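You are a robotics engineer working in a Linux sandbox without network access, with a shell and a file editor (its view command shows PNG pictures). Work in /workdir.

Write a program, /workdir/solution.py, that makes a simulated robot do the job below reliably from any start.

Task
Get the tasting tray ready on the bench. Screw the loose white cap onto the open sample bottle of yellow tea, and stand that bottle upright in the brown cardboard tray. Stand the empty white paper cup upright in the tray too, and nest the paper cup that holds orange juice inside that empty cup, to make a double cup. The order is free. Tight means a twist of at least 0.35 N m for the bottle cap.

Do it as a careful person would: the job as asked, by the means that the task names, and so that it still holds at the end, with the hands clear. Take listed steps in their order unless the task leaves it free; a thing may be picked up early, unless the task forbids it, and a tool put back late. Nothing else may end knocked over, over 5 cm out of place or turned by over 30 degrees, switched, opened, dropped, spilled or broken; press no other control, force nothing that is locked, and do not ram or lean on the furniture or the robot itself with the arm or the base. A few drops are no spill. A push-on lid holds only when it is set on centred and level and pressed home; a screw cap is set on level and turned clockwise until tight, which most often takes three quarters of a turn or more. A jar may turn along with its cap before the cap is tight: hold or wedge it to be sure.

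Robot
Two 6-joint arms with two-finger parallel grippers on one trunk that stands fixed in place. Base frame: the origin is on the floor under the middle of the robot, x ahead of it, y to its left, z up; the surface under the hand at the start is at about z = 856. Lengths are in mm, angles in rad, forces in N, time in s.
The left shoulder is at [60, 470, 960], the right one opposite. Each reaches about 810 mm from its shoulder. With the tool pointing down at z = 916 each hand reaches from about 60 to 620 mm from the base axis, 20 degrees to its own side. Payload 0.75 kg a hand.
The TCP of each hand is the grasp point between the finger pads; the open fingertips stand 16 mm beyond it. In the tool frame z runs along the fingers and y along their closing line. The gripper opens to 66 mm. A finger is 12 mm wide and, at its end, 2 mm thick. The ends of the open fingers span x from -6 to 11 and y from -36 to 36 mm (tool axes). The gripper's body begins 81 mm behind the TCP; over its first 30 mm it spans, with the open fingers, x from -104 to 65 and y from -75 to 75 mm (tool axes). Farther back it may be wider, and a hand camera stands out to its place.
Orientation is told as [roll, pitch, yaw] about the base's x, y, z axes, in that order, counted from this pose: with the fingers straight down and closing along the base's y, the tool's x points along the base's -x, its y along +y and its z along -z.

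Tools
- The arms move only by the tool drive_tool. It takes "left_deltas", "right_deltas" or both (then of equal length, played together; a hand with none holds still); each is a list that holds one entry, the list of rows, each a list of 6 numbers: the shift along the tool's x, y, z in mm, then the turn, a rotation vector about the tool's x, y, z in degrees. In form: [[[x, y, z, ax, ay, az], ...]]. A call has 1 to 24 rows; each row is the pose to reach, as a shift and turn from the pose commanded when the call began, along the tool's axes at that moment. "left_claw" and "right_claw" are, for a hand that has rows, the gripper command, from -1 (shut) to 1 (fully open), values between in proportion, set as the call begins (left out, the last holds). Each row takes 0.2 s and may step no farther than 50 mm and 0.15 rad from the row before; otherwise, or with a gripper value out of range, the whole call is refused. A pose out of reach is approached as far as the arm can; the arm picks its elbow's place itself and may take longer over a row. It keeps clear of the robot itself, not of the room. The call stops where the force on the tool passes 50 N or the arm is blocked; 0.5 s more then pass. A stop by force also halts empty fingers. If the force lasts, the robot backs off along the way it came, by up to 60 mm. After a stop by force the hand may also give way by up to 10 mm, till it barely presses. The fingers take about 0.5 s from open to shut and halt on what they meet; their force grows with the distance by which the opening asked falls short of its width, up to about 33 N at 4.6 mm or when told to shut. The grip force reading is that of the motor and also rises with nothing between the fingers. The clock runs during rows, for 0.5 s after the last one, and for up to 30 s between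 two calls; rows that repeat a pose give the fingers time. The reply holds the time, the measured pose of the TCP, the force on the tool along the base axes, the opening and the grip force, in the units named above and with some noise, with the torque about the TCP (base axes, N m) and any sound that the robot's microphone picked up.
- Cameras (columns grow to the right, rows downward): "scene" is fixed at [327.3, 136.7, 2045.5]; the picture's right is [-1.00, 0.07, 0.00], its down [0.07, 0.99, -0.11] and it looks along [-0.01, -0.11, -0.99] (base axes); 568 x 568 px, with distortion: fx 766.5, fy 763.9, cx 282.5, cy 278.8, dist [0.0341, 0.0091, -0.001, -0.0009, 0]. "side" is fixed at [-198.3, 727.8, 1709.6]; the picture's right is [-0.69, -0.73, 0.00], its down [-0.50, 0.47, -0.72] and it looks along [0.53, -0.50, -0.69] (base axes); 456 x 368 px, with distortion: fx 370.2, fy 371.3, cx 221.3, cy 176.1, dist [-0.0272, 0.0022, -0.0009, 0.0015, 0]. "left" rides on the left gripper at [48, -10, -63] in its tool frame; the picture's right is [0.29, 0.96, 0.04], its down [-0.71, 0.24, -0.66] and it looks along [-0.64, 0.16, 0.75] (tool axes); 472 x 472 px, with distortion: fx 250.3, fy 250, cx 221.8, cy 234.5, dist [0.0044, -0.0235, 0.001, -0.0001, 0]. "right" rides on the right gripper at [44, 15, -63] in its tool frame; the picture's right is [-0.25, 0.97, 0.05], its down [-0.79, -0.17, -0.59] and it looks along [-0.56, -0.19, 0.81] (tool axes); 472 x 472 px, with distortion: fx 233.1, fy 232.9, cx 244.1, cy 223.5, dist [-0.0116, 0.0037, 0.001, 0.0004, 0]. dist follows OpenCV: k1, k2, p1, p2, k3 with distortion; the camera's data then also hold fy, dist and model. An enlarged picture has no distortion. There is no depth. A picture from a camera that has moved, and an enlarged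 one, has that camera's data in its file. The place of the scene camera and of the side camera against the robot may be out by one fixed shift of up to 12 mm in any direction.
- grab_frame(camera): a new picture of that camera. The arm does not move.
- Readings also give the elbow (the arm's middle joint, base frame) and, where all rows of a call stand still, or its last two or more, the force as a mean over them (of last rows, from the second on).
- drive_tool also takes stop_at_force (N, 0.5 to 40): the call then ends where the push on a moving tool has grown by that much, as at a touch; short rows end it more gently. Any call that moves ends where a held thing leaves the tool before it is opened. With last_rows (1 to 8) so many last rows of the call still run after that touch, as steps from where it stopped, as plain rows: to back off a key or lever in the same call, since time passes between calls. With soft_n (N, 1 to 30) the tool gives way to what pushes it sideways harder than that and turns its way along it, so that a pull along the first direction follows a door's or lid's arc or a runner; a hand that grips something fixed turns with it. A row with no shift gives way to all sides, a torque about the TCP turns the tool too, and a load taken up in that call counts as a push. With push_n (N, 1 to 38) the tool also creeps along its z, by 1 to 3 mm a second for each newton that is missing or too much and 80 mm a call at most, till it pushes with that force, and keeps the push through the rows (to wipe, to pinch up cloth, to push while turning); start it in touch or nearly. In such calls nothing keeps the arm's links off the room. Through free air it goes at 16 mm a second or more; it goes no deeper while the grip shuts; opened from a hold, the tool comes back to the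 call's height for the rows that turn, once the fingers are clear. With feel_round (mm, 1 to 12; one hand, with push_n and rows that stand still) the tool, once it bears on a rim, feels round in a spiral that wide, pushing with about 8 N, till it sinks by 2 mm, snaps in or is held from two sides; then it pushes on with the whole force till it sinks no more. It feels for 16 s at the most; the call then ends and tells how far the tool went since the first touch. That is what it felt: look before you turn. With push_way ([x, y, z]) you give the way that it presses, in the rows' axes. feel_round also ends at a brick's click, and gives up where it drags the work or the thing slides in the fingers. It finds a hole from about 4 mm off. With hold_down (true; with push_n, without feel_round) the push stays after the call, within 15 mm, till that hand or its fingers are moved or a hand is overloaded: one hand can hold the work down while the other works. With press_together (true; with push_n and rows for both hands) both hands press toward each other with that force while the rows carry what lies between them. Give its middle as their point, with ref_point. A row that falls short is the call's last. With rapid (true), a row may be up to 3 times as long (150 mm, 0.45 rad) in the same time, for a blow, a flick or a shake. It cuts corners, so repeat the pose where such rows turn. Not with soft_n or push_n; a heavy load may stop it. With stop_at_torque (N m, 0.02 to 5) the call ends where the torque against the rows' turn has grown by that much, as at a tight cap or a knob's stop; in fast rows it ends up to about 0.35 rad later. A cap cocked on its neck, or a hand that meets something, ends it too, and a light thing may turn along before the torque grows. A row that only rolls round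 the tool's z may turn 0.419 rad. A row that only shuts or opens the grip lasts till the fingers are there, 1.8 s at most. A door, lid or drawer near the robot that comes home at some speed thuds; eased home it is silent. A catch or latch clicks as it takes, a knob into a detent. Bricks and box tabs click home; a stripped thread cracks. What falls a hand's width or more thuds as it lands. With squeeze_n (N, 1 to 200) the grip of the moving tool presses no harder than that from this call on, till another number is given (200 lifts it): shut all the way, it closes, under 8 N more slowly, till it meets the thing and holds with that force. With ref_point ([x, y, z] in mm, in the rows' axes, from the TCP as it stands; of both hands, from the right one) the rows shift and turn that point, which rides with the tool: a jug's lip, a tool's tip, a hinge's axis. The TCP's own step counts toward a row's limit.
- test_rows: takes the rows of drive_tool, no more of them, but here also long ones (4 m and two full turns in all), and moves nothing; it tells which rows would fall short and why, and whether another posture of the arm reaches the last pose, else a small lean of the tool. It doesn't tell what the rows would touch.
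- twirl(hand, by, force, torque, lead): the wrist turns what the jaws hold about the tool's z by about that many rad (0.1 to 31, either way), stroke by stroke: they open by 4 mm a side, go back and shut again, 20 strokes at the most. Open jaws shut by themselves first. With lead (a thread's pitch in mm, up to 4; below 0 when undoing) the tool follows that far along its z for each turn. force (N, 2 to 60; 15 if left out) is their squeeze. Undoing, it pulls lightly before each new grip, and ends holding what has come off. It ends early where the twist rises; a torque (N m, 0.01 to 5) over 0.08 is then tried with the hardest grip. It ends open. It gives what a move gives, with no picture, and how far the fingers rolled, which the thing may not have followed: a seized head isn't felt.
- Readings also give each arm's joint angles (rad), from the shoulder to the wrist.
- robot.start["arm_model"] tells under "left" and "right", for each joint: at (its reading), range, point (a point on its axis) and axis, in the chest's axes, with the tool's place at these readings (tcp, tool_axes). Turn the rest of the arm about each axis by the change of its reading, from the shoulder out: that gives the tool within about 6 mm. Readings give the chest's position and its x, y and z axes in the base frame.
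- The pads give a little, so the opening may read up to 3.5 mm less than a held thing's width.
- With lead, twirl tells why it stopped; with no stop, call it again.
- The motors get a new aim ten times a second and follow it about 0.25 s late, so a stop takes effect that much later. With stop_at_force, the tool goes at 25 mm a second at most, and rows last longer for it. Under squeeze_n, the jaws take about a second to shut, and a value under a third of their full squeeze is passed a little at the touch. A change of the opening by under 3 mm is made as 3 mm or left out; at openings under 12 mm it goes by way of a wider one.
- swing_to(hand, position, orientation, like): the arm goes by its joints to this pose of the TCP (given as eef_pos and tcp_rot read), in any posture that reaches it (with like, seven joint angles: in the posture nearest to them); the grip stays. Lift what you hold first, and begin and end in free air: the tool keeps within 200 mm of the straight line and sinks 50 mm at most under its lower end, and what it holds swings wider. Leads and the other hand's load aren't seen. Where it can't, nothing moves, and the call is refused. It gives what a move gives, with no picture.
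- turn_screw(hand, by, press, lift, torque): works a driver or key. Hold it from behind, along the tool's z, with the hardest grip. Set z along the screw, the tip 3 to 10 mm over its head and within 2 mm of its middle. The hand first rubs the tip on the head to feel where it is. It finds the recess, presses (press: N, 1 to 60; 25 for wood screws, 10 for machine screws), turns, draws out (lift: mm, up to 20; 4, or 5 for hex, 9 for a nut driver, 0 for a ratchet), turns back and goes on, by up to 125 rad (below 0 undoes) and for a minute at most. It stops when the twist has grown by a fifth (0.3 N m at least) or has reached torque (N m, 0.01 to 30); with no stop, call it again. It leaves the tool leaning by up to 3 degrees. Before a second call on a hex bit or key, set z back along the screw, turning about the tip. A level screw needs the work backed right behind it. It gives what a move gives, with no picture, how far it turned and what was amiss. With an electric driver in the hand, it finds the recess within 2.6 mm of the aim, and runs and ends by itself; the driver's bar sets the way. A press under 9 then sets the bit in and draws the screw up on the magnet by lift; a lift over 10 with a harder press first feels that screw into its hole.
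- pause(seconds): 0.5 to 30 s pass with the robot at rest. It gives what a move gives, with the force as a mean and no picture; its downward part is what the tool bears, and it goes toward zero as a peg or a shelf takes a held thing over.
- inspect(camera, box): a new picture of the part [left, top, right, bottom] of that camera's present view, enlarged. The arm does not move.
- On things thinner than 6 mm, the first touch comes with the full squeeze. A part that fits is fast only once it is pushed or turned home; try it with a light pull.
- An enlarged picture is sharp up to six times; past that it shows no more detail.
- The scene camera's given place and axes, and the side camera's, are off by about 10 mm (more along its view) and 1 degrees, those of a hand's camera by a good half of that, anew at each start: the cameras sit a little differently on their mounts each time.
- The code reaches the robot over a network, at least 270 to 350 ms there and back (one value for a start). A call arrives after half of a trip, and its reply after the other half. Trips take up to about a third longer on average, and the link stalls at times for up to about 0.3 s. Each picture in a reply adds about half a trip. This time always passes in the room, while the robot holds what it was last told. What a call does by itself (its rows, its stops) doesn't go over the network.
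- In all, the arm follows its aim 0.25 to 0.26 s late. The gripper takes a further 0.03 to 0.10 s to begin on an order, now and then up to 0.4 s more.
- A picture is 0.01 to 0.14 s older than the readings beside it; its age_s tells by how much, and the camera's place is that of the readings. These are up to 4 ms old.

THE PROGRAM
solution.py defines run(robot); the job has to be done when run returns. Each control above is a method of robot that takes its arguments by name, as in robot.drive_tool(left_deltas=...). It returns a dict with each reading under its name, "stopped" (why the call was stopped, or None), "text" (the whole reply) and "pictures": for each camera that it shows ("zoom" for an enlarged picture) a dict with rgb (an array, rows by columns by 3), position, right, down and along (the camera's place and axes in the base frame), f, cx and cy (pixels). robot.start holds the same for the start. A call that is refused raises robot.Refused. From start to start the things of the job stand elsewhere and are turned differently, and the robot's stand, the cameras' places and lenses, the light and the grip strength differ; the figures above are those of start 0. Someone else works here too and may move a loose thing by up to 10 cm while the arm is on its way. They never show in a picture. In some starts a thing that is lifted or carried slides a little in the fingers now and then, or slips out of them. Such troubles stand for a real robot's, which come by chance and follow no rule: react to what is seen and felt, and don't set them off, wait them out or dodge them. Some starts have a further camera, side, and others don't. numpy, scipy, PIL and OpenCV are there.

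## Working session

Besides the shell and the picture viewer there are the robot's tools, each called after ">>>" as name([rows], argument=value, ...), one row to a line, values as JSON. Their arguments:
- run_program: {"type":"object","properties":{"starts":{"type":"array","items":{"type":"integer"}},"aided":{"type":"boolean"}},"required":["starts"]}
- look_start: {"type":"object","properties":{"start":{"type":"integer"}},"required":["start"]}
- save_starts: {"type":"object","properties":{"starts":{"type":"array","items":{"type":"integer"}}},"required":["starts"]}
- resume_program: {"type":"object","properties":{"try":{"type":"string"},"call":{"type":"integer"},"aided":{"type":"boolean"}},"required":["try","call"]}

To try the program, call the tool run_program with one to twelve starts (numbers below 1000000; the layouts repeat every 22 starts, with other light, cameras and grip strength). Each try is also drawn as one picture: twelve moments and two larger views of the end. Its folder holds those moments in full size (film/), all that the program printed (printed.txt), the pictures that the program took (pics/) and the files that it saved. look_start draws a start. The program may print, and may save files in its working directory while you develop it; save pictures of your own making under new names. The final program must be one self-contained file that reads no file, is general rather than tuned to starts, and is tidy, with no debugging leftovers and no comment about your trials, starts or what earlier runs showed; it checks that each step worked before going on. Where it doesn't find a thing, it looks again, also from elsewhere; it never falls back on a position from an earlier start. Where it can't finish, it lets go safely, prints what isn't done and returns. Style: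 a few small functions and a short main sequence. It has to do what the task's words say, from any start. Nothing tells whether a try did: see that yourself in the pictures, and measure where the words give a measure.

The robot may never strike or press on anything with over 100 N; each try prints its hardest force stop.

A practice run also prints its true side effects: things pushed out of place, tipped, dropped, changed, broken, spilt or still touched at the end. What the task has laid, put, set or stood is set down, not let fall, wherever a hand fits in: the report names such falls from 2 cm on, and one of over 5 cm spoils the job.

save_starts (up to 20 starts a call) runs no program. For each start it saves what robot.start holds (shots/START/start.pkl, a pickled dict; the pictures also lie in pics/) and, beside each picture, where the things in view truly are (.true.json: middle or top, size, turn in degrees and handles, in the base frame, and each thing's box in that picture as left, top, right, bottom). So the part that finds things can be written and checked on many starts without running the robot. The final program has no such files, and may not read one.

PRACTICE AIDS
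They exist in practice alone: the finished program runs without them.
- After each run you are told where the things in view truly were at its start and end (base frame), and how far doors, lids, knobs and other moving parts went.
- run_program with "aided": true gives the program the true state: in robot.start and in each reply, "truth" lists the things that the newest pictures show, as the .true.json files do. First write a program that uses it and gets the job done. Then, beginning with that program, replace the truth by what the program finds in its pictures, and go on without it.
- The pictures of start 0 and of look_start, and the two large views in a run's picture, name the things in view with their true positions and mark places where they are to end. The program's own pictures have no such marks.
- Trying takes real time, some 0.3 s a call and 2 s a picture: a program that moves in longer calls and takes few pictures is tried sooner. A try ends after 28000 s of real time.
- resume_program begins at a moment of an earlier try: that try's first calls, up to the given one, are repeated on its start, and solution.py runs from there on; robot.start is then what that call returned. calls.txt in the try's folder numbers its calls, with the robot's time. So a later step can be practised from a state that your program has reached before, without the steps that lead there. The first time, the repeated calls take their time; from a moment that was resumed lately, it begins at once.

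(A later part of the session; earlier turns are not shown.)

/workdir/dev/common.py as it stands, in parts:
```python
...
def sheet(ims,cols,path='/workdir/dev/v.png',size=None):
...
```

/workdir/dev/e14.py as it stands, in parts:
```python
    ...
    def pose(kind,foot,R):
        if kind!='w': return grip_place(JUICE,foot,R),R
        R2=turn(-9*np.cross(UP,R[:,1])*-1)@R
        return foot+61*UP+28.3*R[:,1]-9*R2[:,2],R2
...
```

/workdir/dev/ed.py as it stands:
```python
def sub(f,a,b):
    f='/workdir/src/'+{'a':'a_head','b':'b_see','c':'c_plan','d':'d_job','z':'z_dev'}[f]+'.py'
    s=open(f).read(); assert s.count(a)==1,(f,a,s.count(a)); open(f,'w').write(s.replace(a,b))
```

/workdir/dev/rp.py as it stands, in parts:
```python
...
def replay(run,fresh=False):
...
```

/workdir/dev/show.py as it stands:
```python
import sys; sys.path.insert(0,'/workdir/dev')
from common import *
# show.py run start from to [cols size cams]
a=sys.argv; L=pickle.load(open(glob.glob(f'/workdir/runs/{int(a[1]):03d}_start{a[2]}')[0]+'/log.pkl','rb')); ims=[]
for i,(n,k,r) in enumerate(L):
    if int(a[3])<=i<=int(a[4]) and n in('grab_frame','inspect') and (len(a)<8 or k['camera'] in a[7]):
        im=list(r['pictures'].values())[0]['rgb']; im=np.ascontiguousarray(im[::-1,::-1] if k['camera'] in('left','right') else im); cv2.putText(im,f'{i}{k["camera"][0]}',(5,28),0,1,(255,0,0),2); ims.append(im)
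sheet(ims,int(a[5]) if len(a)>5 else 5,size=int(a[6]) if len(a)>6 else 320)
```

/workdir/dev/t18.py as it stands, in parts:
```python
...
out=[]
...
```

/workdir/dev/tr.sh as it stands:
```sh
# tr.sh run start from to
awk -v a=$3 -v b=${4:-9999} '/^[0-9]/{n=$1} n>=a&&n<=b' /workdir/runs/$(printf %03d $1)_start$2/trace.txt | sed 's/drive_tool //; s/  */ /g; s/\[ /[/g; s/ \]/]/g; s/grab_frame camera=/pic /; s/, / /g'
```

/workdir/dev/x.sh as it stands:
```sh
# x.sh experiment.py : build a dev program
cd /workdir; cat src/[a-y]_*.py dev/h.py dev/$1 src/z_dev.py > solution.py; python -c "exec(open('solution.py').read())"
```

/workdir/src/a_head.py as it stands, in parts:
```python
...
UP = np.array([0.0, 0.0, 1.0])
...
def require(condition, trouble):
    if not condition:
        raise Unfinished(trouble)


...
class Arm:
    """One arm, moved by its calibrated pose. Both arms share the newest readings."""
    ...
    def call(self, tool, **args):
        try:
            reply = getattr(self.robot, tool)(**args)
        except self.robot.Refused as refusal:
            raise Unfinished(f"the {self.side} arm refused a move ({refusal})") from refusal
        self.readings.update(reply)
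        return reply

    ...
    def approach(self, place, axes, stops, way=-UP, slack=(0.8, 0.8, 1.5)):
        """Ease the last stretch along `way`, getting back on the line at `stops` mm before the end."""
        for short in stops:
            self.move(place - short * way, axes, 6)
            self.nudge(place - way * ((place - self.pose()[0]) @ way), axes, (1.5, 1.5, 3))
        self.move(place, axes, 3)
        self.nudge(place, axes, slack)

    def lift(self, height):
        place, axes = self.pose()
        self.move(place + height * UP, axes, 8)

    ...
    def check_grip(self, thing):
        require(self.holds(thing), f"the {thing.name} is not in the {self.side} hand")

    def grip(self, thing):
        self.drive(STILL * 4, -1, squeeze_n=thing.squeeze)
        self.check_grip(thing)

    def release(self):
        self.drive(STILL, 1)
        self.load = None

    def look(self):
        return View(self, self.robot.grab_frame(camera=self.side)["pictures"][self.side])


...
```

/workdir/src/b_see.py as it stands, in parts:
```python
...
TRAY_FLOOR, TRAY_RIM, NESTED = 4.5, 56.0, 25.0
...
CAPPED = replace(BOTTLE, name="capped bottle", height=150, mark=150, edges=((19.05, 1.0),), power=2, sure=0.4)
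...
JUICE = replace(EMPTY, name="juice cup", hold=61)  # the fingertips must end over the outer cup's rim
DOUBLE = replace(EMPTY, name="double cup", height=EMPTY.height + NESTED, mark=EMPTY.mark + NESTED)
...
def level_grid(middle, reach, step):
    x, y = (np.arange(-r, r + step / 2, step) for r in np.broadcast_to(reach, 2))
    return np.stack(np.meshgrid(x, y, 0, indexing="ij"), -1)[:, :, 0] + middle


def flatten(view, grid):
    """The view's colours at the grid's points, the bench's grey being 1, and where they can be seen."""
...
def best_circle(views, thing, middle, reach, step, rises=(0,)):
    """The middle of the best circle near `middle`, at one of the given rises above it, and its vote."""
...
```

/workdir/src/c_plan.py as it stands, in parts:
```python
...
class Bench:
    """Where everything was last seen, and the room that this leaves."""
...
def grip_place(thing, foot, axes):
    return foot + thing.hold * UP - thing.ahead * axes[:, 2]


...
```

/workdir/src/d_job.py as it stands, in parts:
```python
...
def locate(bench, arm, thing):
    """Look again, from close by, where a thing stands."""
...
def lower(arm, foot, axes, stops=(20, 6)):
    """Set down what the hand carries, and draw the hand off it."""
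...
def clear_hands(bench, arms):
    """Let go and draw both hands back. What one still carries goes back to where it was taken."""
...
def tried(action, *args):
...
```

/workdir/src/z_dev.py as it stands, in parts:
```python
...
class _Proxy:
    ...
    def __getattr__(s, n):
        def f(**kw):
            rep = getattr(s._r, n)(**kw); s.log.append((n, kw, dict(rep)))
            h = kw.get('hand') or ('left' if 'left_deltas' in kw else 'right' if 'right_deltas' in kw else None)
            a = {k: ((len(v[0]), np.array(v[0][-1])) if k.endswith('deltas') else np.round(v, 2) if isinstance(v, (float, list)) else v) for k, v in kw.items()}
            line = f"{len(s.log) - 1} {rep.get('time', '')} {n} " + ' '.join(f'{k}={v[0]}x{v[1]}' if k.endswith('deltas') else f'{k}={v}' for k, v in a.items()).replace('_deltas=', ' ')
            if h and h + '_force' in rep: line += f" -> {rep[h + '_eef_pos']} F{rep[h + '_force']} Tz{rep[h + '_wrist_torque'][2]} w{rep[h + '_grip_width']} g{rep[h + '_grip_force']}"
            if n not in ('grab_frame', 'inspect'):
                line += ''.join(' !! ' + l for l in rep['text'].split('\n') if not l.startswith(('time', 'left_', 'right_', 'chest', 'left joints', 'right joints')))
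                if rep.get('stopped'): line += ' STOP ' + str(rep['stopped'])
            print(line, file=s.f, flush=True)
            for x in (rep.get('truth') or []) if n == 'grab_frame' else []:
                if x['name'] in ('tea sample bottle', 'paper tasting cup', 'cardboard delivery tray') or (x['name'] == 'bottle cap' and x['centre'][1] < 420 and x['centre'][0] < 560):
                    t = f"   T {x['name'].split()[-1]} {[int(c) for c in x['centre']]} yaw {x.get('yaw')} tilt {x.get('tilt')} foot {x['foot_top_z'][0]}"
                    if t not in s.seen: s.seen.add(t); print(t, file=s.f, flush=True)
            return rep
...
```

```bash
cd /workdir && cd dev && python - <<'E'
from ed import sub
sub('d','''    arm.check_grip(thing)
    arm.look()  # dev
    arm.release()
''','''    if thing in (JUICE, DOUBLE):
        arm.call("pause", seconds=10)  # sloshing juice would set the light cups rocking
    arm.check_grip(thing)
    arm.look()  # dev
    arm.release()
''')
E
cd ..; cat > dev/e17.py <<'E'
def cups(robot):
    T=[r for n,k,r in robot.log if n=='grab_frame'][-1]['truth']; return sorted([x for x in T if x['name']=='paper tasting cup'],key=lambda x:x['centre'][2])
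def run(robot):
    readings, bench = dict(robot.start), Bench()
    left,right=arms=[Arm(robot, side, readings) for side in ("left", "right")]
    for _ in range(3):
        if tried(look_around,bench,arms,0) and tried(double_cups,bench,left,right): break
        clear_hands(bench,arms)
    def report():
        P=[r for n,k,r in robot.log if n=='grab_frame'][-2:]
        a,b=[sorted([x for x in r['truth'] if x['name']=='paper tasting cup'],key=lambda x:x['centre'][2]) for r in P]
        d=np.linalg.norm(np.subtract(b[0]['centre'],a[0]['centre'])[:2]); y=abs((b[0]['yaw']-a[0]['yaw']+180)%360-180)
        print(f"{a[-1]['centre'][2]-b[-1]['centre'][2]:+.0f}t{a[-1]['tilt']}"+('' if d<3 and y<6 else f"[{d:.0f},{y:.0f}]")+('S' if a[0]['centre'][2]>b[0]['centre'][2]+1.5 else ''),end=' ')
        require(b[-1]['tilt']<10,'TIP'); return b
    try:
      b=report(); off=bench.feet[DOUBLE]-np.r_[b[0]['centre'][:2],0]; R=right.pose()[1]
      for dz in [2]*6+[6]*5:
        bench.feet[DOUBLE]=off+np.r_[b[0]['centre'][:2],0]; foot=locate(bench,right,DOUBLE)
        right.approach(grip_place(JUICE,foot+(NESTED+3)*UP,R),R,(22,8))
        right.grip(JUICE); right.lift(28); right.load=JUICE
        lower(right,foot+(NESTED+3+dz)*UP,R,(6,)); right.look(); b=report()
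    except Unfinished as e: print(e)
E
sh dev/x.sh e17.py
```

```text
(no output)
```

>>> run_program(starts=[41,38,24,35], aided=true)

```text
start 41: the program ran to its end; ended at 567 s after 290 calls; force stops 0; side effects: none; picture: runs/037_start41/film.png
truly, at the start (base frame, mm): tea sample bottle middle [498.0, 171.0, 942.0], turned -78.0 degrees; delivery tray top [448.0, -122.0, 873.0], turned -13.0 degrees; paper tasting cup middle [416.0, -241.0, 902.0], turned -99.0 degrees; paper tasting cup middle [327.0, -366.0, 902.0], turned 50.0 degrees; cardboard delivery tray middle [448.0, -122.0, 898.0], turned -13.0 degrees; bottle cap middle [414.0, 34.0, 877.0], turned -82.0 degrees; bottle cap middle [720.0, 589.0, 1066.0], turned -81.0 degrees; bottle cap middle [690.0, 492.0, 1061.0], turned -106.0 degrees; peach tea bottle middle [720.0, 589.0, 970.0], turned -81.0 degrees; orange juice bottle middle [690.0, 492.0, 967.0], turned -106.0 degrees; delivery card middle [605.0, -301.0, 869.0], turned -77.0 degrees; stationery drawer middle [411.0, 8.0, 742.0], slid to 0.0 (shut 0.0, open 330.0); spares drawer middle [371.0, -383.0, 742.0], slid to 0.0 (shut 0.0, open 330.0); bottle cap middle [719.0, 388.0, 1066.0], turned -96.0 degrees
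truly, at the end (base frame, mm): tea sample bottle middle [498.0, 171.0, 942.0], turned -78.0 degrees; delivery tray top [447.0, -125.0, 873.0], turned -13.0 degrees; paper tasting cup middle [452.0, -174.0, 906.0], turned -66.0 degrees; paper tasting cup middle [452.0, -174.0, 930.0], turned 108.0 degrees; cardboard delivery tray middle [447.0, -125.0, 898.0], turned -13.0 degrees; delivery card middle [605.0, -301.0, 869.0], turned -77.0 degrees; bottle cap middle [414.0, 34.0, 877.0], turned -82.0 degrees; kitchen scale tare button middle [733.0, -223.0, 887.0], slid to -0.0 (shut 0.0, open 2.0); stationery drawer middle [411.0, 8.0, 742.0], slid to 0.0 (shut 0.0, open 330.0); spares drawer middle [371.0, -383.0, 742.0], slid to 0.0 (shut 0.0, open 330.0); sponge middle [564.0, -518.0, 885.0]; kitchen scale middle [835.0, -228.0, 877.0], turned -125.0 degrees; tag drawer middle [451.0, 399.0, 742.0], slid to 0.0 (shut 0.0, open 330.0)
truly, parts that move: stationery drawer slides from 0 (shut) to 330 (open) mm: 0 at the start, 0 to 0 on the way, 0 at the end; spares drawer slides from 0 (shut) to 330 (open) mm: 0 at the start, 0 to 0 on the way, 0 at the end; tag drawer slides from 0 (shut) to 330 (open) mm: 0 at the start, 0 to 0 on the way, 0 at the end; kitchen scale tare button slides from 0 (shut) to 2 (open) mm: -0 at the start, -0 to -0 on the way, -0 at the end; power button slides from 0 (shut) to 3 (open) mm: -0 at the start, -0 to -0 on the way, -0 at the end; print button slides from 0 (shut) to 3 (open) mm: -0 at the start, -0 to -0 on the way, -0 at the end
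+2t0[6,1] +0t0 +5t0 +2t1 -2t1 +0t1 +0t1 +6t2 +4t1 +4t0 +5t1[5,42] +4t1

start 38: the program ran to its end; ended at 330 s after 171 calls; force stops 0; side effects: cup tipped; cup tipped; something was spilt; picture: runs/037_start38/film.png
truly, at the start (base frame, mm): tea sample bottle middle [481.0, 246.0, 940.0], turned 25.0 degrees; delivery tray top [524.0, 44.0, 871.0], turned 3.0 degrees; paper tasting cup middle [431.0, -138.0, 900.0], turned 176.0 degrees; paper tasting cup middle [404.0, -234.0, 900.0], turned -23.0 degrees; bottle cap middle [391.0, 232.0, 875.0], turned -34.0 degrees; cardboard delivery tray middle [524.0, 44.0, 895.0], turned 3.0 degrees; stationery drawer middle [435.0, 144.0, 740.0], slid to 0.0 (shut 0.0, open 330.0); spares drawer middle [481.0, -247.0, 740.0], slid to 0.0 (shut 0.0, open 330.0)
truly, at the end (base frame, mm): tea sample bottle middle [481.0, 246.0, 940.0], turned 25.0 degrees; delivery tray top [524.0, 44.0, 871.0], turned 4.0 degrees; paper tasting cup middle [515.0, 62.0, 895.0], turned 71.0 degrees; paper tasting cup middle [541.0, 67.0, 898.0], turned 110.0 degrees; cardboard delivery tray middle [524.0, 44.0, 895.0], turned 4.0 degrees; bottle cap middle [391.0, 232.0, 875.0], turned -34.0 degrees; delivery card middle [660.0, -136.0, 867.0], turned -88.0 degrees; stationery drawer middle [435.0, 144.0, 740.0], slid to 0.0 (shut 0.0, open 330.0); kitchen scale tare button middle [808.0, -36.0, 886.0], slid to -0.0 (shut 0.0, open 2.0); spares drawer middle [481.0, -247.0, 740.0], slid to 0.0 (shut 0.0, open 330.0); tag drawer middle [390.0, 535.0, 740.0], slid to 0.0 (shut 0.0, open 330.0)
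truly, parts that move: stationery drawer slides from 0 (shut) to 330 (open) mm: 0 at the start, 0 to 0 on the way, 0 at the end; spares drawer slides from 0 (shut) to 330 (open) mm: 0 at the start, 0 to 0 on the way, 0 at the end; tag drawer slides from 0 (shut) to 330 (open) mm: 0 at the start, 0 to 0 on the way, 0 at the end; kitchen scale tare button slides from 0 (shut) to 2 (open) mm: -0 at the start, -0 to -0 on the way, -0 at the end; power button slides from 0 (shut) to 3 (open) mm: -0 at the start, -0 to -0 on the way, -0 at the end; print button slides from 0 (shut) to 3 (open) mm: -0 at the start, -0 to -0 on the way, -0 at the end
+2t1 +4t1 +2t2 +4t1 +2t1 +33t2[71,174]S TIP

start 24: the program ran to its end; ended at 279 s after 154 calls; force stops 0; side effects: spilled 6 ml or g; something was spilt; picture: runs/037_start24/film.png
truly, at the start (base frame, mm): tea sample bottle middle [436.0, 252.0, 942.0], turned 58.0 degrees; delivery tray top [462.0, -33.0, 873.0], turned 5.0 degrees; paper tasting cup middle [387.0, -298.0, 902.0], turned 57.0 degrees; paper tasting cup middle [537.0, -237.0, 902.0], turned -86.0 degrees; bottle cap middle [348.0, 79.0, 877.0], turned -79.0 degrees; cardboard delivery tray middle [462.0, -33.0, 897.0], turned 5.0 degrees; stationery drawer middle [384.0, 87.0, 743.0], slid to 0.0 (shut 0.0, open 330.0); delivery card middle [607.0, -181.0, 869.0], turned -88.0 degrees; spares drawer middle [403.0, -306.0, 743.0], slid to 0.0 (shut 0.0, open 330.0)
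truly, at the end (base frame, mm): tea sample bottle middle [436.0, 252.0, 942.0], turned 58.0 degrees; delivery tray top [462.0, -33.0, 873.0], turned 5.0 degrees; paper tasting cup middle [494.0, -56.0, 907.0], turned -70.0 degrees; paper tasting cup middle [495.0, -56.0, 932.0], turned 131.0 degrees; cardboard delivery tray middle [462.0, -33.0, 897.0], turned 5.0 degrees; delivery card middle [607.0, -181.0, 869.0], turned -88.0 degrees; bottle cap middle [348.0, 79.0, 877.0], turned -79.0 degrees; kitchen scale tare button middle [705.0, -95.0, 888.0], slid to -0.0 (shut 0.0, open 2.0); kitchen scale middle [804.0, -70.0, 878.0], turned -108.0 degrees; stationery drawer middle [384.0, 87.0, 743.0], slid to 0.0 (shut 0.0, open 330.0); bottle cap middle [871.0, 72.0, 1010.0], turned -81.0 degrees; empty tea bottle middle [871.0, 72.0, 942.0], turned -81.0 degrees; bottle cap middle [824.0, 198.0, 1010.0], turned -146.0 degrees; bottle cap middle [588.0, 607.0, 1061.0], turned -97.0 degrees; sponge middle [605.0, -418.0, 885.0]; green tea bottle middle [824.0, 198.0, 942.0], turned -146.0 degrees
truly, parts that move: stationery drawer slides from 0 (shut) to 330 (open) mm: 0 at the start, 0 to 0 on the way, 0 at the end; spares drawer slides from 0 (shut) to 330 (open) mm: 0 at the start, 0 to 0 on the way, 0 at the end; tag drawer slides from 0 (shut) to 330 (open) mm: 0 at the start, 0 to 0 on the way, 0 at the end; kitchen scale tare button slides from 0 (shut) to 2 (open) mm: -0 at the start, -0 to -0 on the way, -0 at the end; power button slides from 0 (shut) to 3 (open) mm: -0 at the start, -0 to -0 on the way, -0 at the end; print button slides from 0 (shut) to 3 (open) mm: -0 at the start, -0 to -0 on the way, -0 at the end; sticker roll lid turns from 0 (shut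) to 105 (open) degrees: -0 at the start, -0 to -0 on the way, -0 at the end
+3t2[4,4] +3t1 +0t2 -5t2[12,152] the double cup is not where it was expected

start 35: the program ran to its end; ended at 617 s after 307 calls; force stops 0; side effects: none; picture: runs/037_start35/film.png
truly, at the start (base frame, mm): tea sample bottle middle [461.0, 296.0, 937.0], turned -61.0 degrees; delivery tray top [460.0, 118.0, 868.0], turned 0.0 degrees; paper tasting cup middle [361.0, -103.0, 897.0], turned -177.0 degrees; paper tasting cup middle [332.0, -19.0, 897.0], turned -159.0 degrees; bottle cap middle [351.0, 245.0, 872.0], turned -126.0 degrees; cardboard delivery tray middle [460.0, 118.0, 893.0], turned 0.0 degrees; delivery card middle [576.0, 23.0, 864.0], turned -101.0 degrees; spares drawer middle [376.0, -147.0, 737.0], slid to 0.0 (shut 0.0, open 330.0); stationery drawer middle [389.0, 246.0, 737.0], slid to 0.0 (shut 0.0, open 330.0)
truly, at the end (base frame, mm): tea sample bottle middle [461.0, 296.0, 937.0], turned -61.0 degrees; delivery tray top [465.0, 104.0, 868.0], turned 0.0 degrees; paper tasting cup middle [417.0, 89.0, 901.0], turned 96.0 degrees; paper tasting cup middle [417.0, 89.0, 926.0], turned -111.0 degrees; cardboard delivery tray middle [465.0, 104.0, 893.0], turned 0.0 degrees; bottle cap middle [351.0, 245.0, 872.0], turned -126.0 degrees; delivery card middle [578.0, 18.0, 864.0], turned -101.0 degrees; kitchen scale tare button middle [686.0, 8.0, 883.0], slid to -0.0 (shut 0.0, open 2.0); stationery drawer middle [389.0, 246.0, 737.0], slid to 0.0 (shut 0.0, open 330.0); spares drawer middle [376.0, -147.0, 737.0], slid to 0.0 (shut 0.0, open 330.0); kitchen scale middle [771.0, 65.0, 873.0], turned -89.0 degrees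; power button middle [811.0, -125.0, 1015.0], slid to -0.0 (shut 0.0, open 3.0)
truly, parts that move: spares drawer slides from 0 (shut) to 330 (open) mm: 0 at the start, 0 to 0 on the way, 0 at the end; stationery drawer slides from 0 (shut) to 330 (open) mm: 0 at the start, 0 to 0 on the way, 0 at the end; print button slides from 0 (shut) to 3 (open) mm: -0 at the start, -0 to -0 on the way, -0 at the end; sticker roll lid turns from 0 (shut) to 105 (open) degrees: -0 at the start, -0 to -0 on the way, -0 at the end; power button slides from 0 (shut) to 3 (open) mm: -0 at the start, -0 to -0 on the way, -0 at the end; kitchen scale tare button slides from 0 (shut) to 2 (open) mm: -0 at the start, -0 to -0 on the way, -0 at the end
+3t0 +1t5 +0t4 +0t4S +1t1 +0t1 -1t4[3,2] +6t1 +4t1 +3t3 +4t1 +7t2[3,3]
```

```bash
cd /workdir; sh dev/tr.sh 37 38 153 171 | cut -c1-170 | grep -v '# move\|# find\|# moved'; echo; sh dev/tr.sh 37 24 139 154 | cut -c1-170 | grep -v '# move\|# find\|# moved'; grep -n 'T tray' -B3 runs/037_start35/trace.txt | grep 'tray\|pic' | cut -c1-100 | head -12
```

```text
153 291.8 right 1x[0. 0. 0. 0. 0. 0.] right_claw=1.0 -> [466.0 23.4 972.0] F[-9.1 -10.4 -2.1] Tz0.01 w65.9 g0.0
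154 294.3 right 8x[-60.1 1.2 -66.7 0.1 -4.1 -1.] -> [468.8 24.3 1036.4] F[-0.2 0.5 -8.0] Tz0.01 w65.9 g0.1
155 pic right
 T cup [467 20 904] yaw -140.0 tilt 0 foot 871.0
 T cup [467 20 928] yaw -6.0 tilt 0 foot 895.0
156 pic right
157 297.9 right 8x[37.5 3.2 31.8 -0.3 0.7 0.4] -> [465.3 23.3 997.2] F[9.6 11.1 -0.4] Tz0.03 w65.9 g0.0
 # nudge err [-0.1 1.2 0.] q [0. 0.6 0.]
158 299.5 right 4x[14. -2. 13.2 0.4 0.6 -0.1] -> [465.0 21.1 987.1] F[9.5 9.1 3.6] Tz0.01 w65.9 g0.1
 # nudge err [-0.4 -1. 0.] q [0. 0.6 0.]
159 301.6 right 6x[11.3 -0.4 13.1 0. 0.6 -0.7] -> [465.6 22.0 983.2] F[2.5 2.5 5.4] Tz-0.02 w65.9 g0.1
160 303.5 right 5x[9.4 -0.4 9.3 -0.2 -1.4 0.9] -> [465.2 22.1 969.9] F[2.8 1.9 5.6] Tz0.0 w65.9 g0.0
 # nudge err [-0.6 0.6 -0.2] q [0. 0.5 0.]
161 306.4 squeeze_n=5.5 right 4x[0. 0. 0. 0. 0. 0.] right_claw=-1.0 -> [464.7 22.0 967.0] F[-3.2 -5.8 3.0] Tz-0.03 w51.0 g4.1
162 308.2 right 4x[-43. 2.2 -40.5 -0.1 -2.7 -0.1] -> [465.3 23.0 995.1] F[1.0 -0.6 -9.0] Tz0.01 w49.1 g3.4
 # == lower
163 310.2 right 3x[32.6 -4.9 32.4 0.4 5. -0.2] -> [467.0 22.9 975.4] F[-14.4 -14.5 -3.2] Tz0.02 w46.8 g4.0
 # nudge err [1.4 0.7 0.] q [0. 0.6 0.]
164 311.4 right 2x[-12.2 3.9 -18.2 -0.2 -2.3 0.2] -> [466.2 22.2 975.1] F[16.5 18.1 -0.6] Tz-0.03 w46.8 g3.5
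165 312.7 right 2x[2.7 0.4 2.1 -0. -0.1 -0.] -> [465.9 22.3 973.6] F[16.6 17.5 -0.2] Tz-0.03 w46.8 g3.4
166 314.0 right 2x[1.3 -0.1 1.3 -0. -0.2 -0.] -> [465.3 22.4 972.4] F[15.2 18.7 -0.2] Tz0.06 w46.8 g3.6
 # nudge err [-0.2 0.2 0.6] q [0. 0.6 0.1]
167 324.8 pause seconds=10
168 pic right
 T cup [467 19 904] yaw -142.0 tilt 0 foot 870.0
 T cup [466 19 931] yaw -7.0 tilt 2 foot 897.0
169 326.6 right 1x[0. 0. 0. 0. 0. 0.] right_claw=1.0 -> [465.3 23.5 973.0] F[14.0 18.1 1.1] Tz0.0 w65.7 g0.1
170 329.1 right 8x[-65.9 0.1 -66.3 -0.1 -2.3 0.1] -> [466.0 21.8 1063.0] F[-0.4 -1.0 -8.2] Tz0.0 w65.7 g0.1
171 pic right
 T cup [509 76 895] yaw 32.0 tilt 82 foot 858.0
 T cup [535 74 898] yaw 92.0 tilt 83 foot 853.0
 T tray [524 44 895] yaw 4.0 tilt 0 foot 866.0

139 247.9 right 2x[-1.3 -0.5 -0.7 0. -0.1 0.] -> [499.0 -51.6 956.3] F[-16.5 -15.6 -2.9] Tz-0.01 w65.9 g0.0
 # nudge err [-0.5 -0.1 -0.1] q [-0. 0.7 0.]
140 250.9 squeeze_n=5.5 right 4x[0. 0. 0. 0. 0. 0.] right_claw=-1.0 -> [500.1 -50.7 956.6] F[-13.9 -11.6 0.3] Tz-0.02 w48.2 g2.6
141 253.0 right 4x[-36.5 0.6 -44.9 -0.1 -2.9 0.] -> [501.8 -48.7 987.0] F[-2.7 -2.2 -10.0] Tz0.02 w45.4 g3.0
 # == lower
142 254.6 right 4x[36.1 -2.2 40.7 -0. 2.9 0.2] -> [502.4 -48.9 966.3] F[3.3 3.2 6.7] Tz0.02 w43.9 g3.3
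143 255.8 right 2x[-0.9 0.1 -4.5 0. 1.4 -0.] -> [499.2 -51.9 963.2] F[-15.9 -15.0 -5.0] Tz0.0 w43.9 g3.5
144 257.3 right 2x[-2. -0.1 -2.6 -0.6 0.3 0.5] -> [498.7 -51.1 966.7] F[-17.5 -15.6 -4.8] Tz0.03 w43.9 g2.9
 # nudge err [-0.6 0.3 0.2] q [0. 0.7 0.]
145 258.7 right 3x[-7.6 1.7 -13.3 0.5 -4.3 -0.4] -> [500.4 -52.1 960.6] F[19.2 17.5 0.1] Tz0.01 w43.9 g3.1
146 259.9 right 2x[1.9 0.6 1.4 -0. 0. -0.] -> [499.7 -52.9 959.5] F[18.5 17.0 -0.7] Tz0.06 w45.7 g9.2
147 261.1 right 2x[-0.1 1.1 1.5 -0.1 -0.6 -0.] -> [499.3 -51.2 959.9] F[11.0 8.6 -2.0] Tz0.02 w44.6 g3.3
148 262.6 right 2x[1. -0. 1.2 -0. -0.2 -0.] -> [499.7 -50.2 958.9] F[15.4 15.6 -0.1] Tz0.01 w46.4 g7.1
 # nudge err [0.1 1.2 0.6] q [-0. 0.6 0.]
149 273.4 pause seconds=10
150 pic right
 T cup [496 -47 907] yaw 94.0 tilt 2 foot 872.0
 T cup [495 -47 928] yaw -66.0 tilt 2 foot 894.0
151 275.9 right 1x[0. 0. 0. 0. 0. 0.] right_claw=1.0 -> [499.0 -49.4 958.3] F[-4.1 -3.5 -1.1] Tz-0.01 w65.5 g0.0
152 278.3 right 8x[-58.9 -3.4 -70.4 0.4 -1.4 0.1] -> [500.5 -53.2 1045.4] F[-3.3 -3.6 -10.1] Tz0.05 w65.5 g0.2
153 pic right
 T cup [486 -53 908] yaw -114.0 tilt 6 foot 871.0
 T cup [484 -53 933] yaw 86.0 tilt 6 foot 897.0
154 pic right
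 T cup [493 -61 907] yaw -111.0 tilt 4 foot 872.0
 T cup [494 -63 932] yaw 90.0 tilt 4 foot 897.0
8:   T tray [460, 118, 893] yaw 0.0 tilt 0 foot 864.0
112:   T tray [460, 117, 895] yaw 0.0 tilt 2 foot 863.0
118:   T tray [465, 104, 893] yaw 0.0 tilt 0 foot 864.0
```

```bash
cd /workdir && grep -h 'find capped.*views 22' runs/021_start*/trace.txt | cut -c1-90 | awk '{print $5,$6,$7,$9}' | tr '\n' ';'; echo; cat dev/rp.py | head -30; cat dev/sum.py; sed -n 100,118p runs/037_start35/trace.txt | cut -c1-160
```

```text
[ 395.4 12.2 ];[ 505.7 -388.8 vote;[ 451.2 -123.3 vote;[ 395.4 15.7 ];[ 365.4 204.2 ];[ 500.7 -370.1 ];[ 195.7 318.4 ];[ 453.2 -114.8 ];[ 506.7 -334.6 ];[ 460.7 -127.8 ];[ 510.4 304.7 ];[ 501.2 -352.3 ];[ 393.7 44.7 ];[ 447.9 -101.5 vote;[ 502.2 -369.8 ];[ 452.4 -115. ];[ 194.9 316.7 ];[ 455.4 87.2 vote;[ 447.9 52.5 ];[ 531.7 -362.8 ];[ 377.4 116.5 ];[ 527.2 364.4 ];[ 522.2 58.7 vote;[ 522.5 59.2 vote;[ 217.2 -286.1 ];[ 532. -348.3 ];[ 531.2 -364.1 ];[ 379.9 118.2 ];[ 219.7 -315.3 ];[ 477.4 113.7 ];
import sys,time; sys.path.insert(0,'/workdir/dev')
from common import *
np.set_printoptions(suppress=True,precision=1,linewidth=200)
def note(*a): pass
for _f in sorted(glob.glob('/workdir/src/[a-y]_*.py')): exec(compile(open(_f).read(),_f,'exec'))
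class Fake:
    def __init__(s,L): s.start=L[0][2]
def truth(run):
    st=int(run.rstrip('/').split('start')[1])%22; T={}
    for s in (st,st+22):
        for f in glob.glob(f'/workdir/shots/{s}/pics/*scene.true.json'): T={**things(json.load(open(f))),**T}
    if 'cap' not in T: T['cap']=dict(centre=[269,252,871],foot_top_z=[862,879])
    return T
def replay(run,fresh=False):
    L=pickle.load(open(run+'/log.pkl','rb')); rd=dict(L[0][2]); arms=[Arm(Fake(L),s,rd) for s in('left','right')]; V=[]
    for i,(n,k,r) in enumerate(L):
        if 'left_eef_pos' in r: rd.update(r)
        if n in('grab_frame','inspect') and k['camera'] in('left','right'):
            v=View(arms[k['camera']=='right'],list(r['pictures'].values())[0]); v.n=i; v.rd=dict(rd); v.truth=r.get('truth'); V.append(v)
    n=2*len(SURVEY)
    if fresh or not os.path.exists(run+'/err.npy'):
        t=time.time(); k=calibrate(arms,V[:n]); print(run,'matches',k,'%.1fs'%(time.time()-t)); np.save(run+'/err.npy',[a.errors for a in arms])
    for a,e in zip(arms,np.load(run+'/err.npy')): a.errors=e
    for v in V: v.correct(v.arm.errors)
    return L,arms,V
def runs(*ns): return [f for n in ns for f in sorted(glob.glob(f'/workdir/runs/{n:03d}_*'),key=lambda s:int(s.split('start')[1]))]
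import sys,glob,re
# sum.py run [starts] : short account of each try
for d in sorted(glob.glob(f'/workdir/runs/{int(sys.argv[1]):03d}_*'),key=lambda s:int(s.split('start')[1])):
    if sys.argv[2:] and d.split('start')[1] not in sys.argv[2:]: continue
    out=[]; n=0; last={}; tz=None
    for l in open(d+'/trace.txt'):
        l=re.sub(r' +',' ',l.rstrip()).replace('[ ','[').replace(' ]',']')
        if l[:1].isdigit():
            n=l.split()[0]
            f=re.search(r' F\[(.*?)\]',l)
            if f:
                F=sum(float(x)**2 for x in f[1].split(','))**.5
                if F>38: out.append(f'F{F:.0f}@{n}')
            if '0. 2.5]' in l: out.append('t'+re.search(r'Tz(\S+)',l)[1])
            for m in l.split(' STOP ')[0].split(' !! ')[1:]:
                if 'torque grew' in m: out.append('stop'+re.search(r'row (\d+)',m)[1])
                elif 'it sank and bears' in m: pass
                elif 'since the first touch' in m: out.append('felt'+m.split(':')[1])
                else: out.append(f'!!{n}:{m[:110]}')
        elif l.startswith(' # =='):
            w=l[6:]
            if w not in('travel','clear_hands'): out.append(f'|{n} {w}')
        elif l.startswith(' # TROUBLE'): out.append(f'**{n} {l[11:]}**')
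        elif l.startswith(' # find') and l.endswith('views 1'):
            v=float(re.search(r'vote (\S+)',l)[1])
            if v<.55: out.append(f'v{v}@{n}')
        elif l.startswith(' T'):
            m=re.match(r' T (\w+) \[(.*)\] yaw (\S+) tilt (\S+)',l)
            if m[1]=='tray':
                if 'tray' in last and last['tray']!=m[2]: out.append(f'TRAY[{m[2]}]{m[3]}@{n}')
                last['tray']=m[2]
            elif float(m[4])>5: out.append(f'{m[1]}^{m[4]}@{n}')
    print(d.split('/')[-1],' '.join(out))
   # nudge err [ 0.8 -0.   0. ] q [-1.   0.7  1.3]
54 104.2 drive_tool right 3x[ 5.9  0.7  3.4 -0.3  0.2 -0.2] -> [422.3, 84.3, 921.7] F[1.5, 3.9, 7.5] Tz-0.46 w48.4 g4.8
   # move err [0.1 1.2 3.8] q [-1.   0.7  1.3]
55 105.5 drive_tool right 2x[ 3.2 -2.9  2.8 -0.1  0.5  0.2] -> [420.7, 86.2, 919.5] F[1.8, 12.8, 8.5] Tz-0.47 w48.4 g4.9
56 106.8 drive_tool right 2x[ 1.9 -4.7  1.   1.   0.6  1. ] -> [421.3, 84.8, 919.4] F[5.3, 14.9, 8.9] Tz0.28 w48.4 g3.2
57 108.2 drive_tool right 2x[ 1.3 -1.8  0.9  0.2  0.3  0.5] -> [421.7, 83.8, 919.7] F[4.2, 14.6, 8.4] Tz0.22 w48.4 g3.9
58 109.5 drive_tool right 2x[ 1.1  1.4  1.1 -0.7  0.  -0. ] -> [421.7, 83.3, 919.9] F[-0.2, 10.3, 11.4] Tz-0.41 w48.4 g4.0
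59 110.8 drive_tool right 2x[ 1.6  0.1  1.2 -0.4  0.1 -0.1] -> [421.4, 84.5, 919.8] F[1.6, 15.0, 10.5] Tz-0.48 w48.4 g4.2
60 112.3 drive_tool right 2x[ 1.6 -1.5  1.2 -0.   0.3  0.8] -> [421.5, 84.2, 920.2] F[4.9, 18.9, 13.8] Tz-0.43 w48.4 g3.4
   # nudge err [-0.7  1.   2.4] q [-1.   0.7  1.3]
61  grab_frame camera=right
   T cup [411, 89, 905] yaw 102.0 tilt 0 foot 871.0
   T tray [460, 117, 895] yaw 0.0 tilt 2 foot 863.0
62 114.2 drive_tool right 1x[0. 0. 0. 0. 0. 0.] right_claw=1.0 -> [421.9, 84.0, 920.0] F[1.3, 11.7, 11.2] Tz-0.25 w65.6 g0.0
63 117.0 drive_tool right 9x[-83.1   0.1 -56.5   0.2  -2.3   1.4] -> [427.9, 79.5, 969.2] F[-1.2, -2.5, -8.8] Tz0.31 w66.0 g0.0
   # move err [  6.4  -4.  -14.3] q [-0.8  0.8  1.1]
64  grab_frame camera=right
   T cup [415, 79, 901] yaw 101.0 tilt 0 foot 868.0
   T tray [465, 104, 893] yaw 0.0 tilt 0 foot 864.0
```

```bash
cd /workdir && sed -n 60,99p runs/037_start35/trace.txt | cut -c1-170 | grep -v '^   T\|# nudge' | sed 's/drive_tool//; s/  */ /g'; python dev/show.py 37 35 45 64 4 380
```

```text
 # moved [-2.8 2.5 0. ]
37 75.7 right 4x[16.3 3.2 15.2 -0. -0. 0.7] -> [362.6, -101.3, 956.5] F[4.1, 1.4, 6.3] Tz0.41 w66.0 g0.0
 # move err [1.5 0.4 1.7] q [ 1.1 1.2 -2. ]
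38 77.0 right 2x[-0.8 2.7 0.5 -0.7 -0.3 0. ] -> [361.2, -100.9, 955.8] F[2.6, 1.3, 4.4] Tz-0.28 w66.0 g0.1
39 78.5 right 3x[14.9 -0.8 9. 0.7 0.3 0.1] -> [361.0, -101.1, 940.3] F[4.4, 1.5, 5.5] Tz0.39 w66.0 g0.1
 # move err [0. 0.6 1.3] q [ 1.1 1.1 -2. ]
40 80.0 right 3x[13.7 -0.5 7. 0.2 -0.1 0.2] -> [360.8, -101.2, 924.4] F[3.9, 2.6, 5.5] Tz0.4 w66.0 g0.0
 # move err [-0.1 0.4 -0.9] q [ 1.1 1.1 -2. ]
41 81.5 right 3x[ 6.1 0.1 3.7 -0. 0.1 0.2] -> [361.1, -101.6, 917.4] F[5.1, 2.3, 5.8] Tz0.39 w66.0 g0.1
 # move err [ 0.2 -0.1 0. ] q [ 1.1 1.1 -2.1]
42 grab_frame camera=right
43 85.1 squeeze_n=5.5 right 4x[0. 0. 0. 0. 0. 0.] right_claw=-1.0 -> [361.3, -101.9, 916.3] F[-1.4, -0.7, 3.2] Tz0.03 w48.4 g4.7
44 grab_frame camera=right
 # offset [-1.2 0.3 -0.2]
45 87.3 right 4x[-42.8 -4.4 -28.4 1.5 -0.5 -2.2] -> [362.7, -101.0, 947.9] F[-3.8, -0.4, -9.4] Tz-0.41 w48.4 g4.5
 # move err [1.3 1.1 2.1] q [ 1.1 1.2 -2. ]
46 grab_frame camera=right
 # == travel
47 90.5 right 8x[-49.4 -0.2 -34.1 0. 0. 0. ] -> [362.7, -101.9, 1007.9] F[-2.4, -0.1, -9.3] Tz-0.39 w48.4 g4.0
 # move err [-0.4 -0.7 0.8] q [ 1. 1.2 -1.8]
48 94.5 right 15x[ -85.8 -116.4 132.5 67.5 0.5 47.4] -> [412.8, 86.2, 1022.1] F[-7.8, -22.5, -3.2] Tz0.32 w48.4 g5.0
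 # move err [-9.2 2.2 19.1] q [-0.8 0.7 1.1]
49 97.1 right 8x[16.3 -8.5 18.8 -2.1 0.9 -1.5] -> [422.3, 84.3, 1004.9] F[1.3, 5.7, 5.5] Tz-0.35 w48.4 g4.3
50 grab_frame camera=right
51 99.8 right 6x[49.9 0.5 31. 5.6 2.8 -0. ] -> [421.2, 81.2, 940.5] F[-8.0, -21.6, 0.6] Tz0.31 w48.4 g4.1
 # move err [-0.7 -2. -7. ] q [-0.9 0.7 1.2]
 # == lower
52 101.2 right 2x[ 6. 1.7 4.4 -0.5 -0.7 0.3] -> [421.5, 83.8, 938.5] F[2.0, 6.6, 5.7] Tz-0.39 w48.4 g4.3
 # move err [-0.5 0.6 1. ] q [-0.9 0.7 1.2]
53 102.7 right 3x[12. -0. 9. 0.2 -0.2 -0.1] -> [422.9, 83.1, 924.6] F[2.3, 5.2, 6.0] Tz-0.39 w48.4 g4.5
 # move err [ 0.8 -0. 0.8] q [-1. 0.7 1.3]
```

View /workdir/dev/v.png

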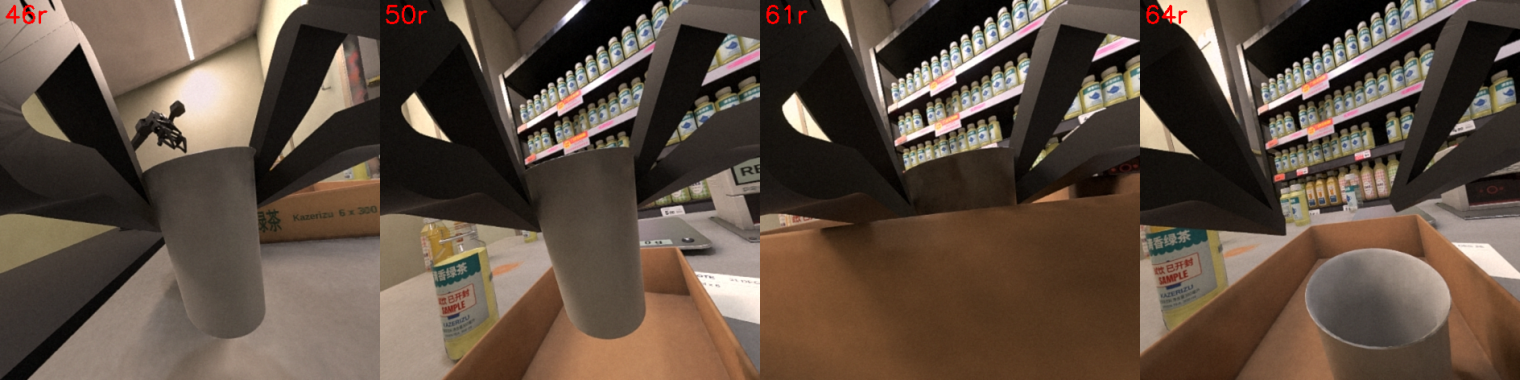

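```bash
cd /workdir && cat dev/pl.py; grep -h 'find capped.*views 22' runs/021_start*/trace.txt | sed 's/.*bottle//; s/views.*//; s/  */ /g' | tr '\n' ';'
```

```text
import pickle,numpy as np,cv2
from PIL import Image
def plot(x,y,c,xr,yr,t):
    im=np.full((300,330,3),255,np.uint8); cv2.line(im,(165,0),(165,300),(200,)*3); cv2.line(im,(0,150),(330,150),(200,)*3)
    for a,b,k in zip(x,y,c): cv2.circle(im,(int(165+160*np.clip(a/xr,-1,1)),int(150-145*np.clip(b/yr,-1,1))),1,k,-1)
    cv2.putText(im,t+' x%g y%g'%(xr,yr),(3,12),0,.45,(0,0,0)); cv2.rectangle(im,(0,0),(329,299),(0,0,0)); return im
def save(*rows): Image.fromarray(np.vstack([np.hstack(r) for r in rows])).save('/workdir/dev/v.png')
A=lambda D,k:np.array([d[k] for d in D])
 [ 395.4 12.2 1012. ] vote 0.31 ; [ 505.7 -388.8 1007.5] vote 0.18 ; [ 451.2 -123.3 1007.5] vote 0.13 ; [ 395.4 15.7 1012. ] vote 0.52 ; [ 365.4 204.2 1020. ] vote 0.78 ; [ 500.7 -370.1 1020. ] vote 0.25 ; [ 195.7 318.4 1020. ] vote 0.15 ; [ 453.2 -114.8 1020. ] vote 0.35 ; [ 506.7 -334.6 1020. ] vote 0.16 ; [ 460.7 -127.8 1020. ] vote 0.14 ; [ 510.4 304.7 1020. ] vote 0.16 ; [ 501.2 -352.3 1020. ] vote 0.22 ; [ 393.7 44.7 1020. ] vote 0.17 ; [ 447.9 -101.5 1024.5] vote 0.13 ; [ 502.2 -369.8 1020. ] vote 0.26 ; [ 452.4 -115. 1020. ] vote 0.38 ; [ 194.9 316.7 1020. ] vote 0.12 ; [ 455.4 87.2 1013.5] vote 0.76 ; [ 447.9 52.5 1010. ] vote 0.62 ; [ 531.7 -362.8 1014. ] vote 0.24 ; [ 377.4 116.5 1014. ] vote 0.17 ; [ 527.2 364.4 1014. ] vote 0.15 ; [ 522.2 58.7 1018.5] vote 0.65 ; [ 522.5 59.2 1018.5] vote 0.31 ; [ 217.2 -286.1 1014. ] vote 0.13 ; [ 532. -348.3 1014. ] vote 0.24 ; [ 531.2 -364.1 1014. ] vote 0.23 ; [ 379.9 118.2 1014. ] vote 0.17 ; [ 219.7 -315.3 1014. ] vote 0.12 ; [ 477.4 113.7 1011. ] vote 0.78 ;
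```

```bash
cd /workdir && cat > dev/t24.py <<'E'
from rp import *
ims=[]
for run,P in (('021_start38',[522.3,59,1018.5]),('021_start22',[395.4,14,1012])):
    L,arms,V=replay('/workdir/runs/'+run); P=np.array(P)
    S=[[v for v in V if i<v.n<=i+32] for i,(n,k,r) in enumerate(L) if 'left_deltas' in k and 'right_deltas' in k and not ('left_deltas' in L[i-3][1] and 'right_deltas' in L[i-3][1])]
    for views in S[1:]:
        g=level_grid(P,30,.5); out=[]
        for v in views:
            c,seen=flatten(v,g); ray=v.place-P; w=np.clip(ray[2]/np.linalg.norm(ray)**2*300,0,1)**2*seen.mean()
            if w>.08: out.append((w,v,c))
        print(run,len(views),[(round(float(best_circle(views,CAPPED,P,4,.5,(r,))[1]),2)) for r in(-4,-2,0,2,4)],'sight %.1f'%sum(o[0] for o in out),len(out))
        if len(ims)<24: ims+=[np.uint8(np.clip(c*150,0,255)) for w,v,c in (sorted(out,key=lambda o:-o[0])+out*8)[:8]]
sheet(ims,8,size=150)
E
cd dev; python t24.py
```

```text
021_start38 22 [0.03, 0.04, 0.05, 0.04, 0.03] sight 0.5 3
021_start38 22 [0.11, 0.18, 0.18, 0.15, 0.06] sight 0.2 2
021_start38 22 [0.46, 0.67, 0.64, 0.51, 0.35] sight 1.0 4
021_start38 22 [0.21, 0.32, 0.31, 0.26, 0.15] sight 0.6 4
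021_start38 22 [0.11, 0.17, 0.17, 0.15, 0.07] sight 0.2 2
021_start22 22 [0.12, 0.07, 0.05, 0.05, 0.04] sight 1.2 4
021_start22 22 [0.27, 0.33, 0.32, 0.25, 0.13] sight 0.4 2
021_start22 22 [0.61, 0.84, 0.52, 0.42, 0.29] sight 2.1 4
```

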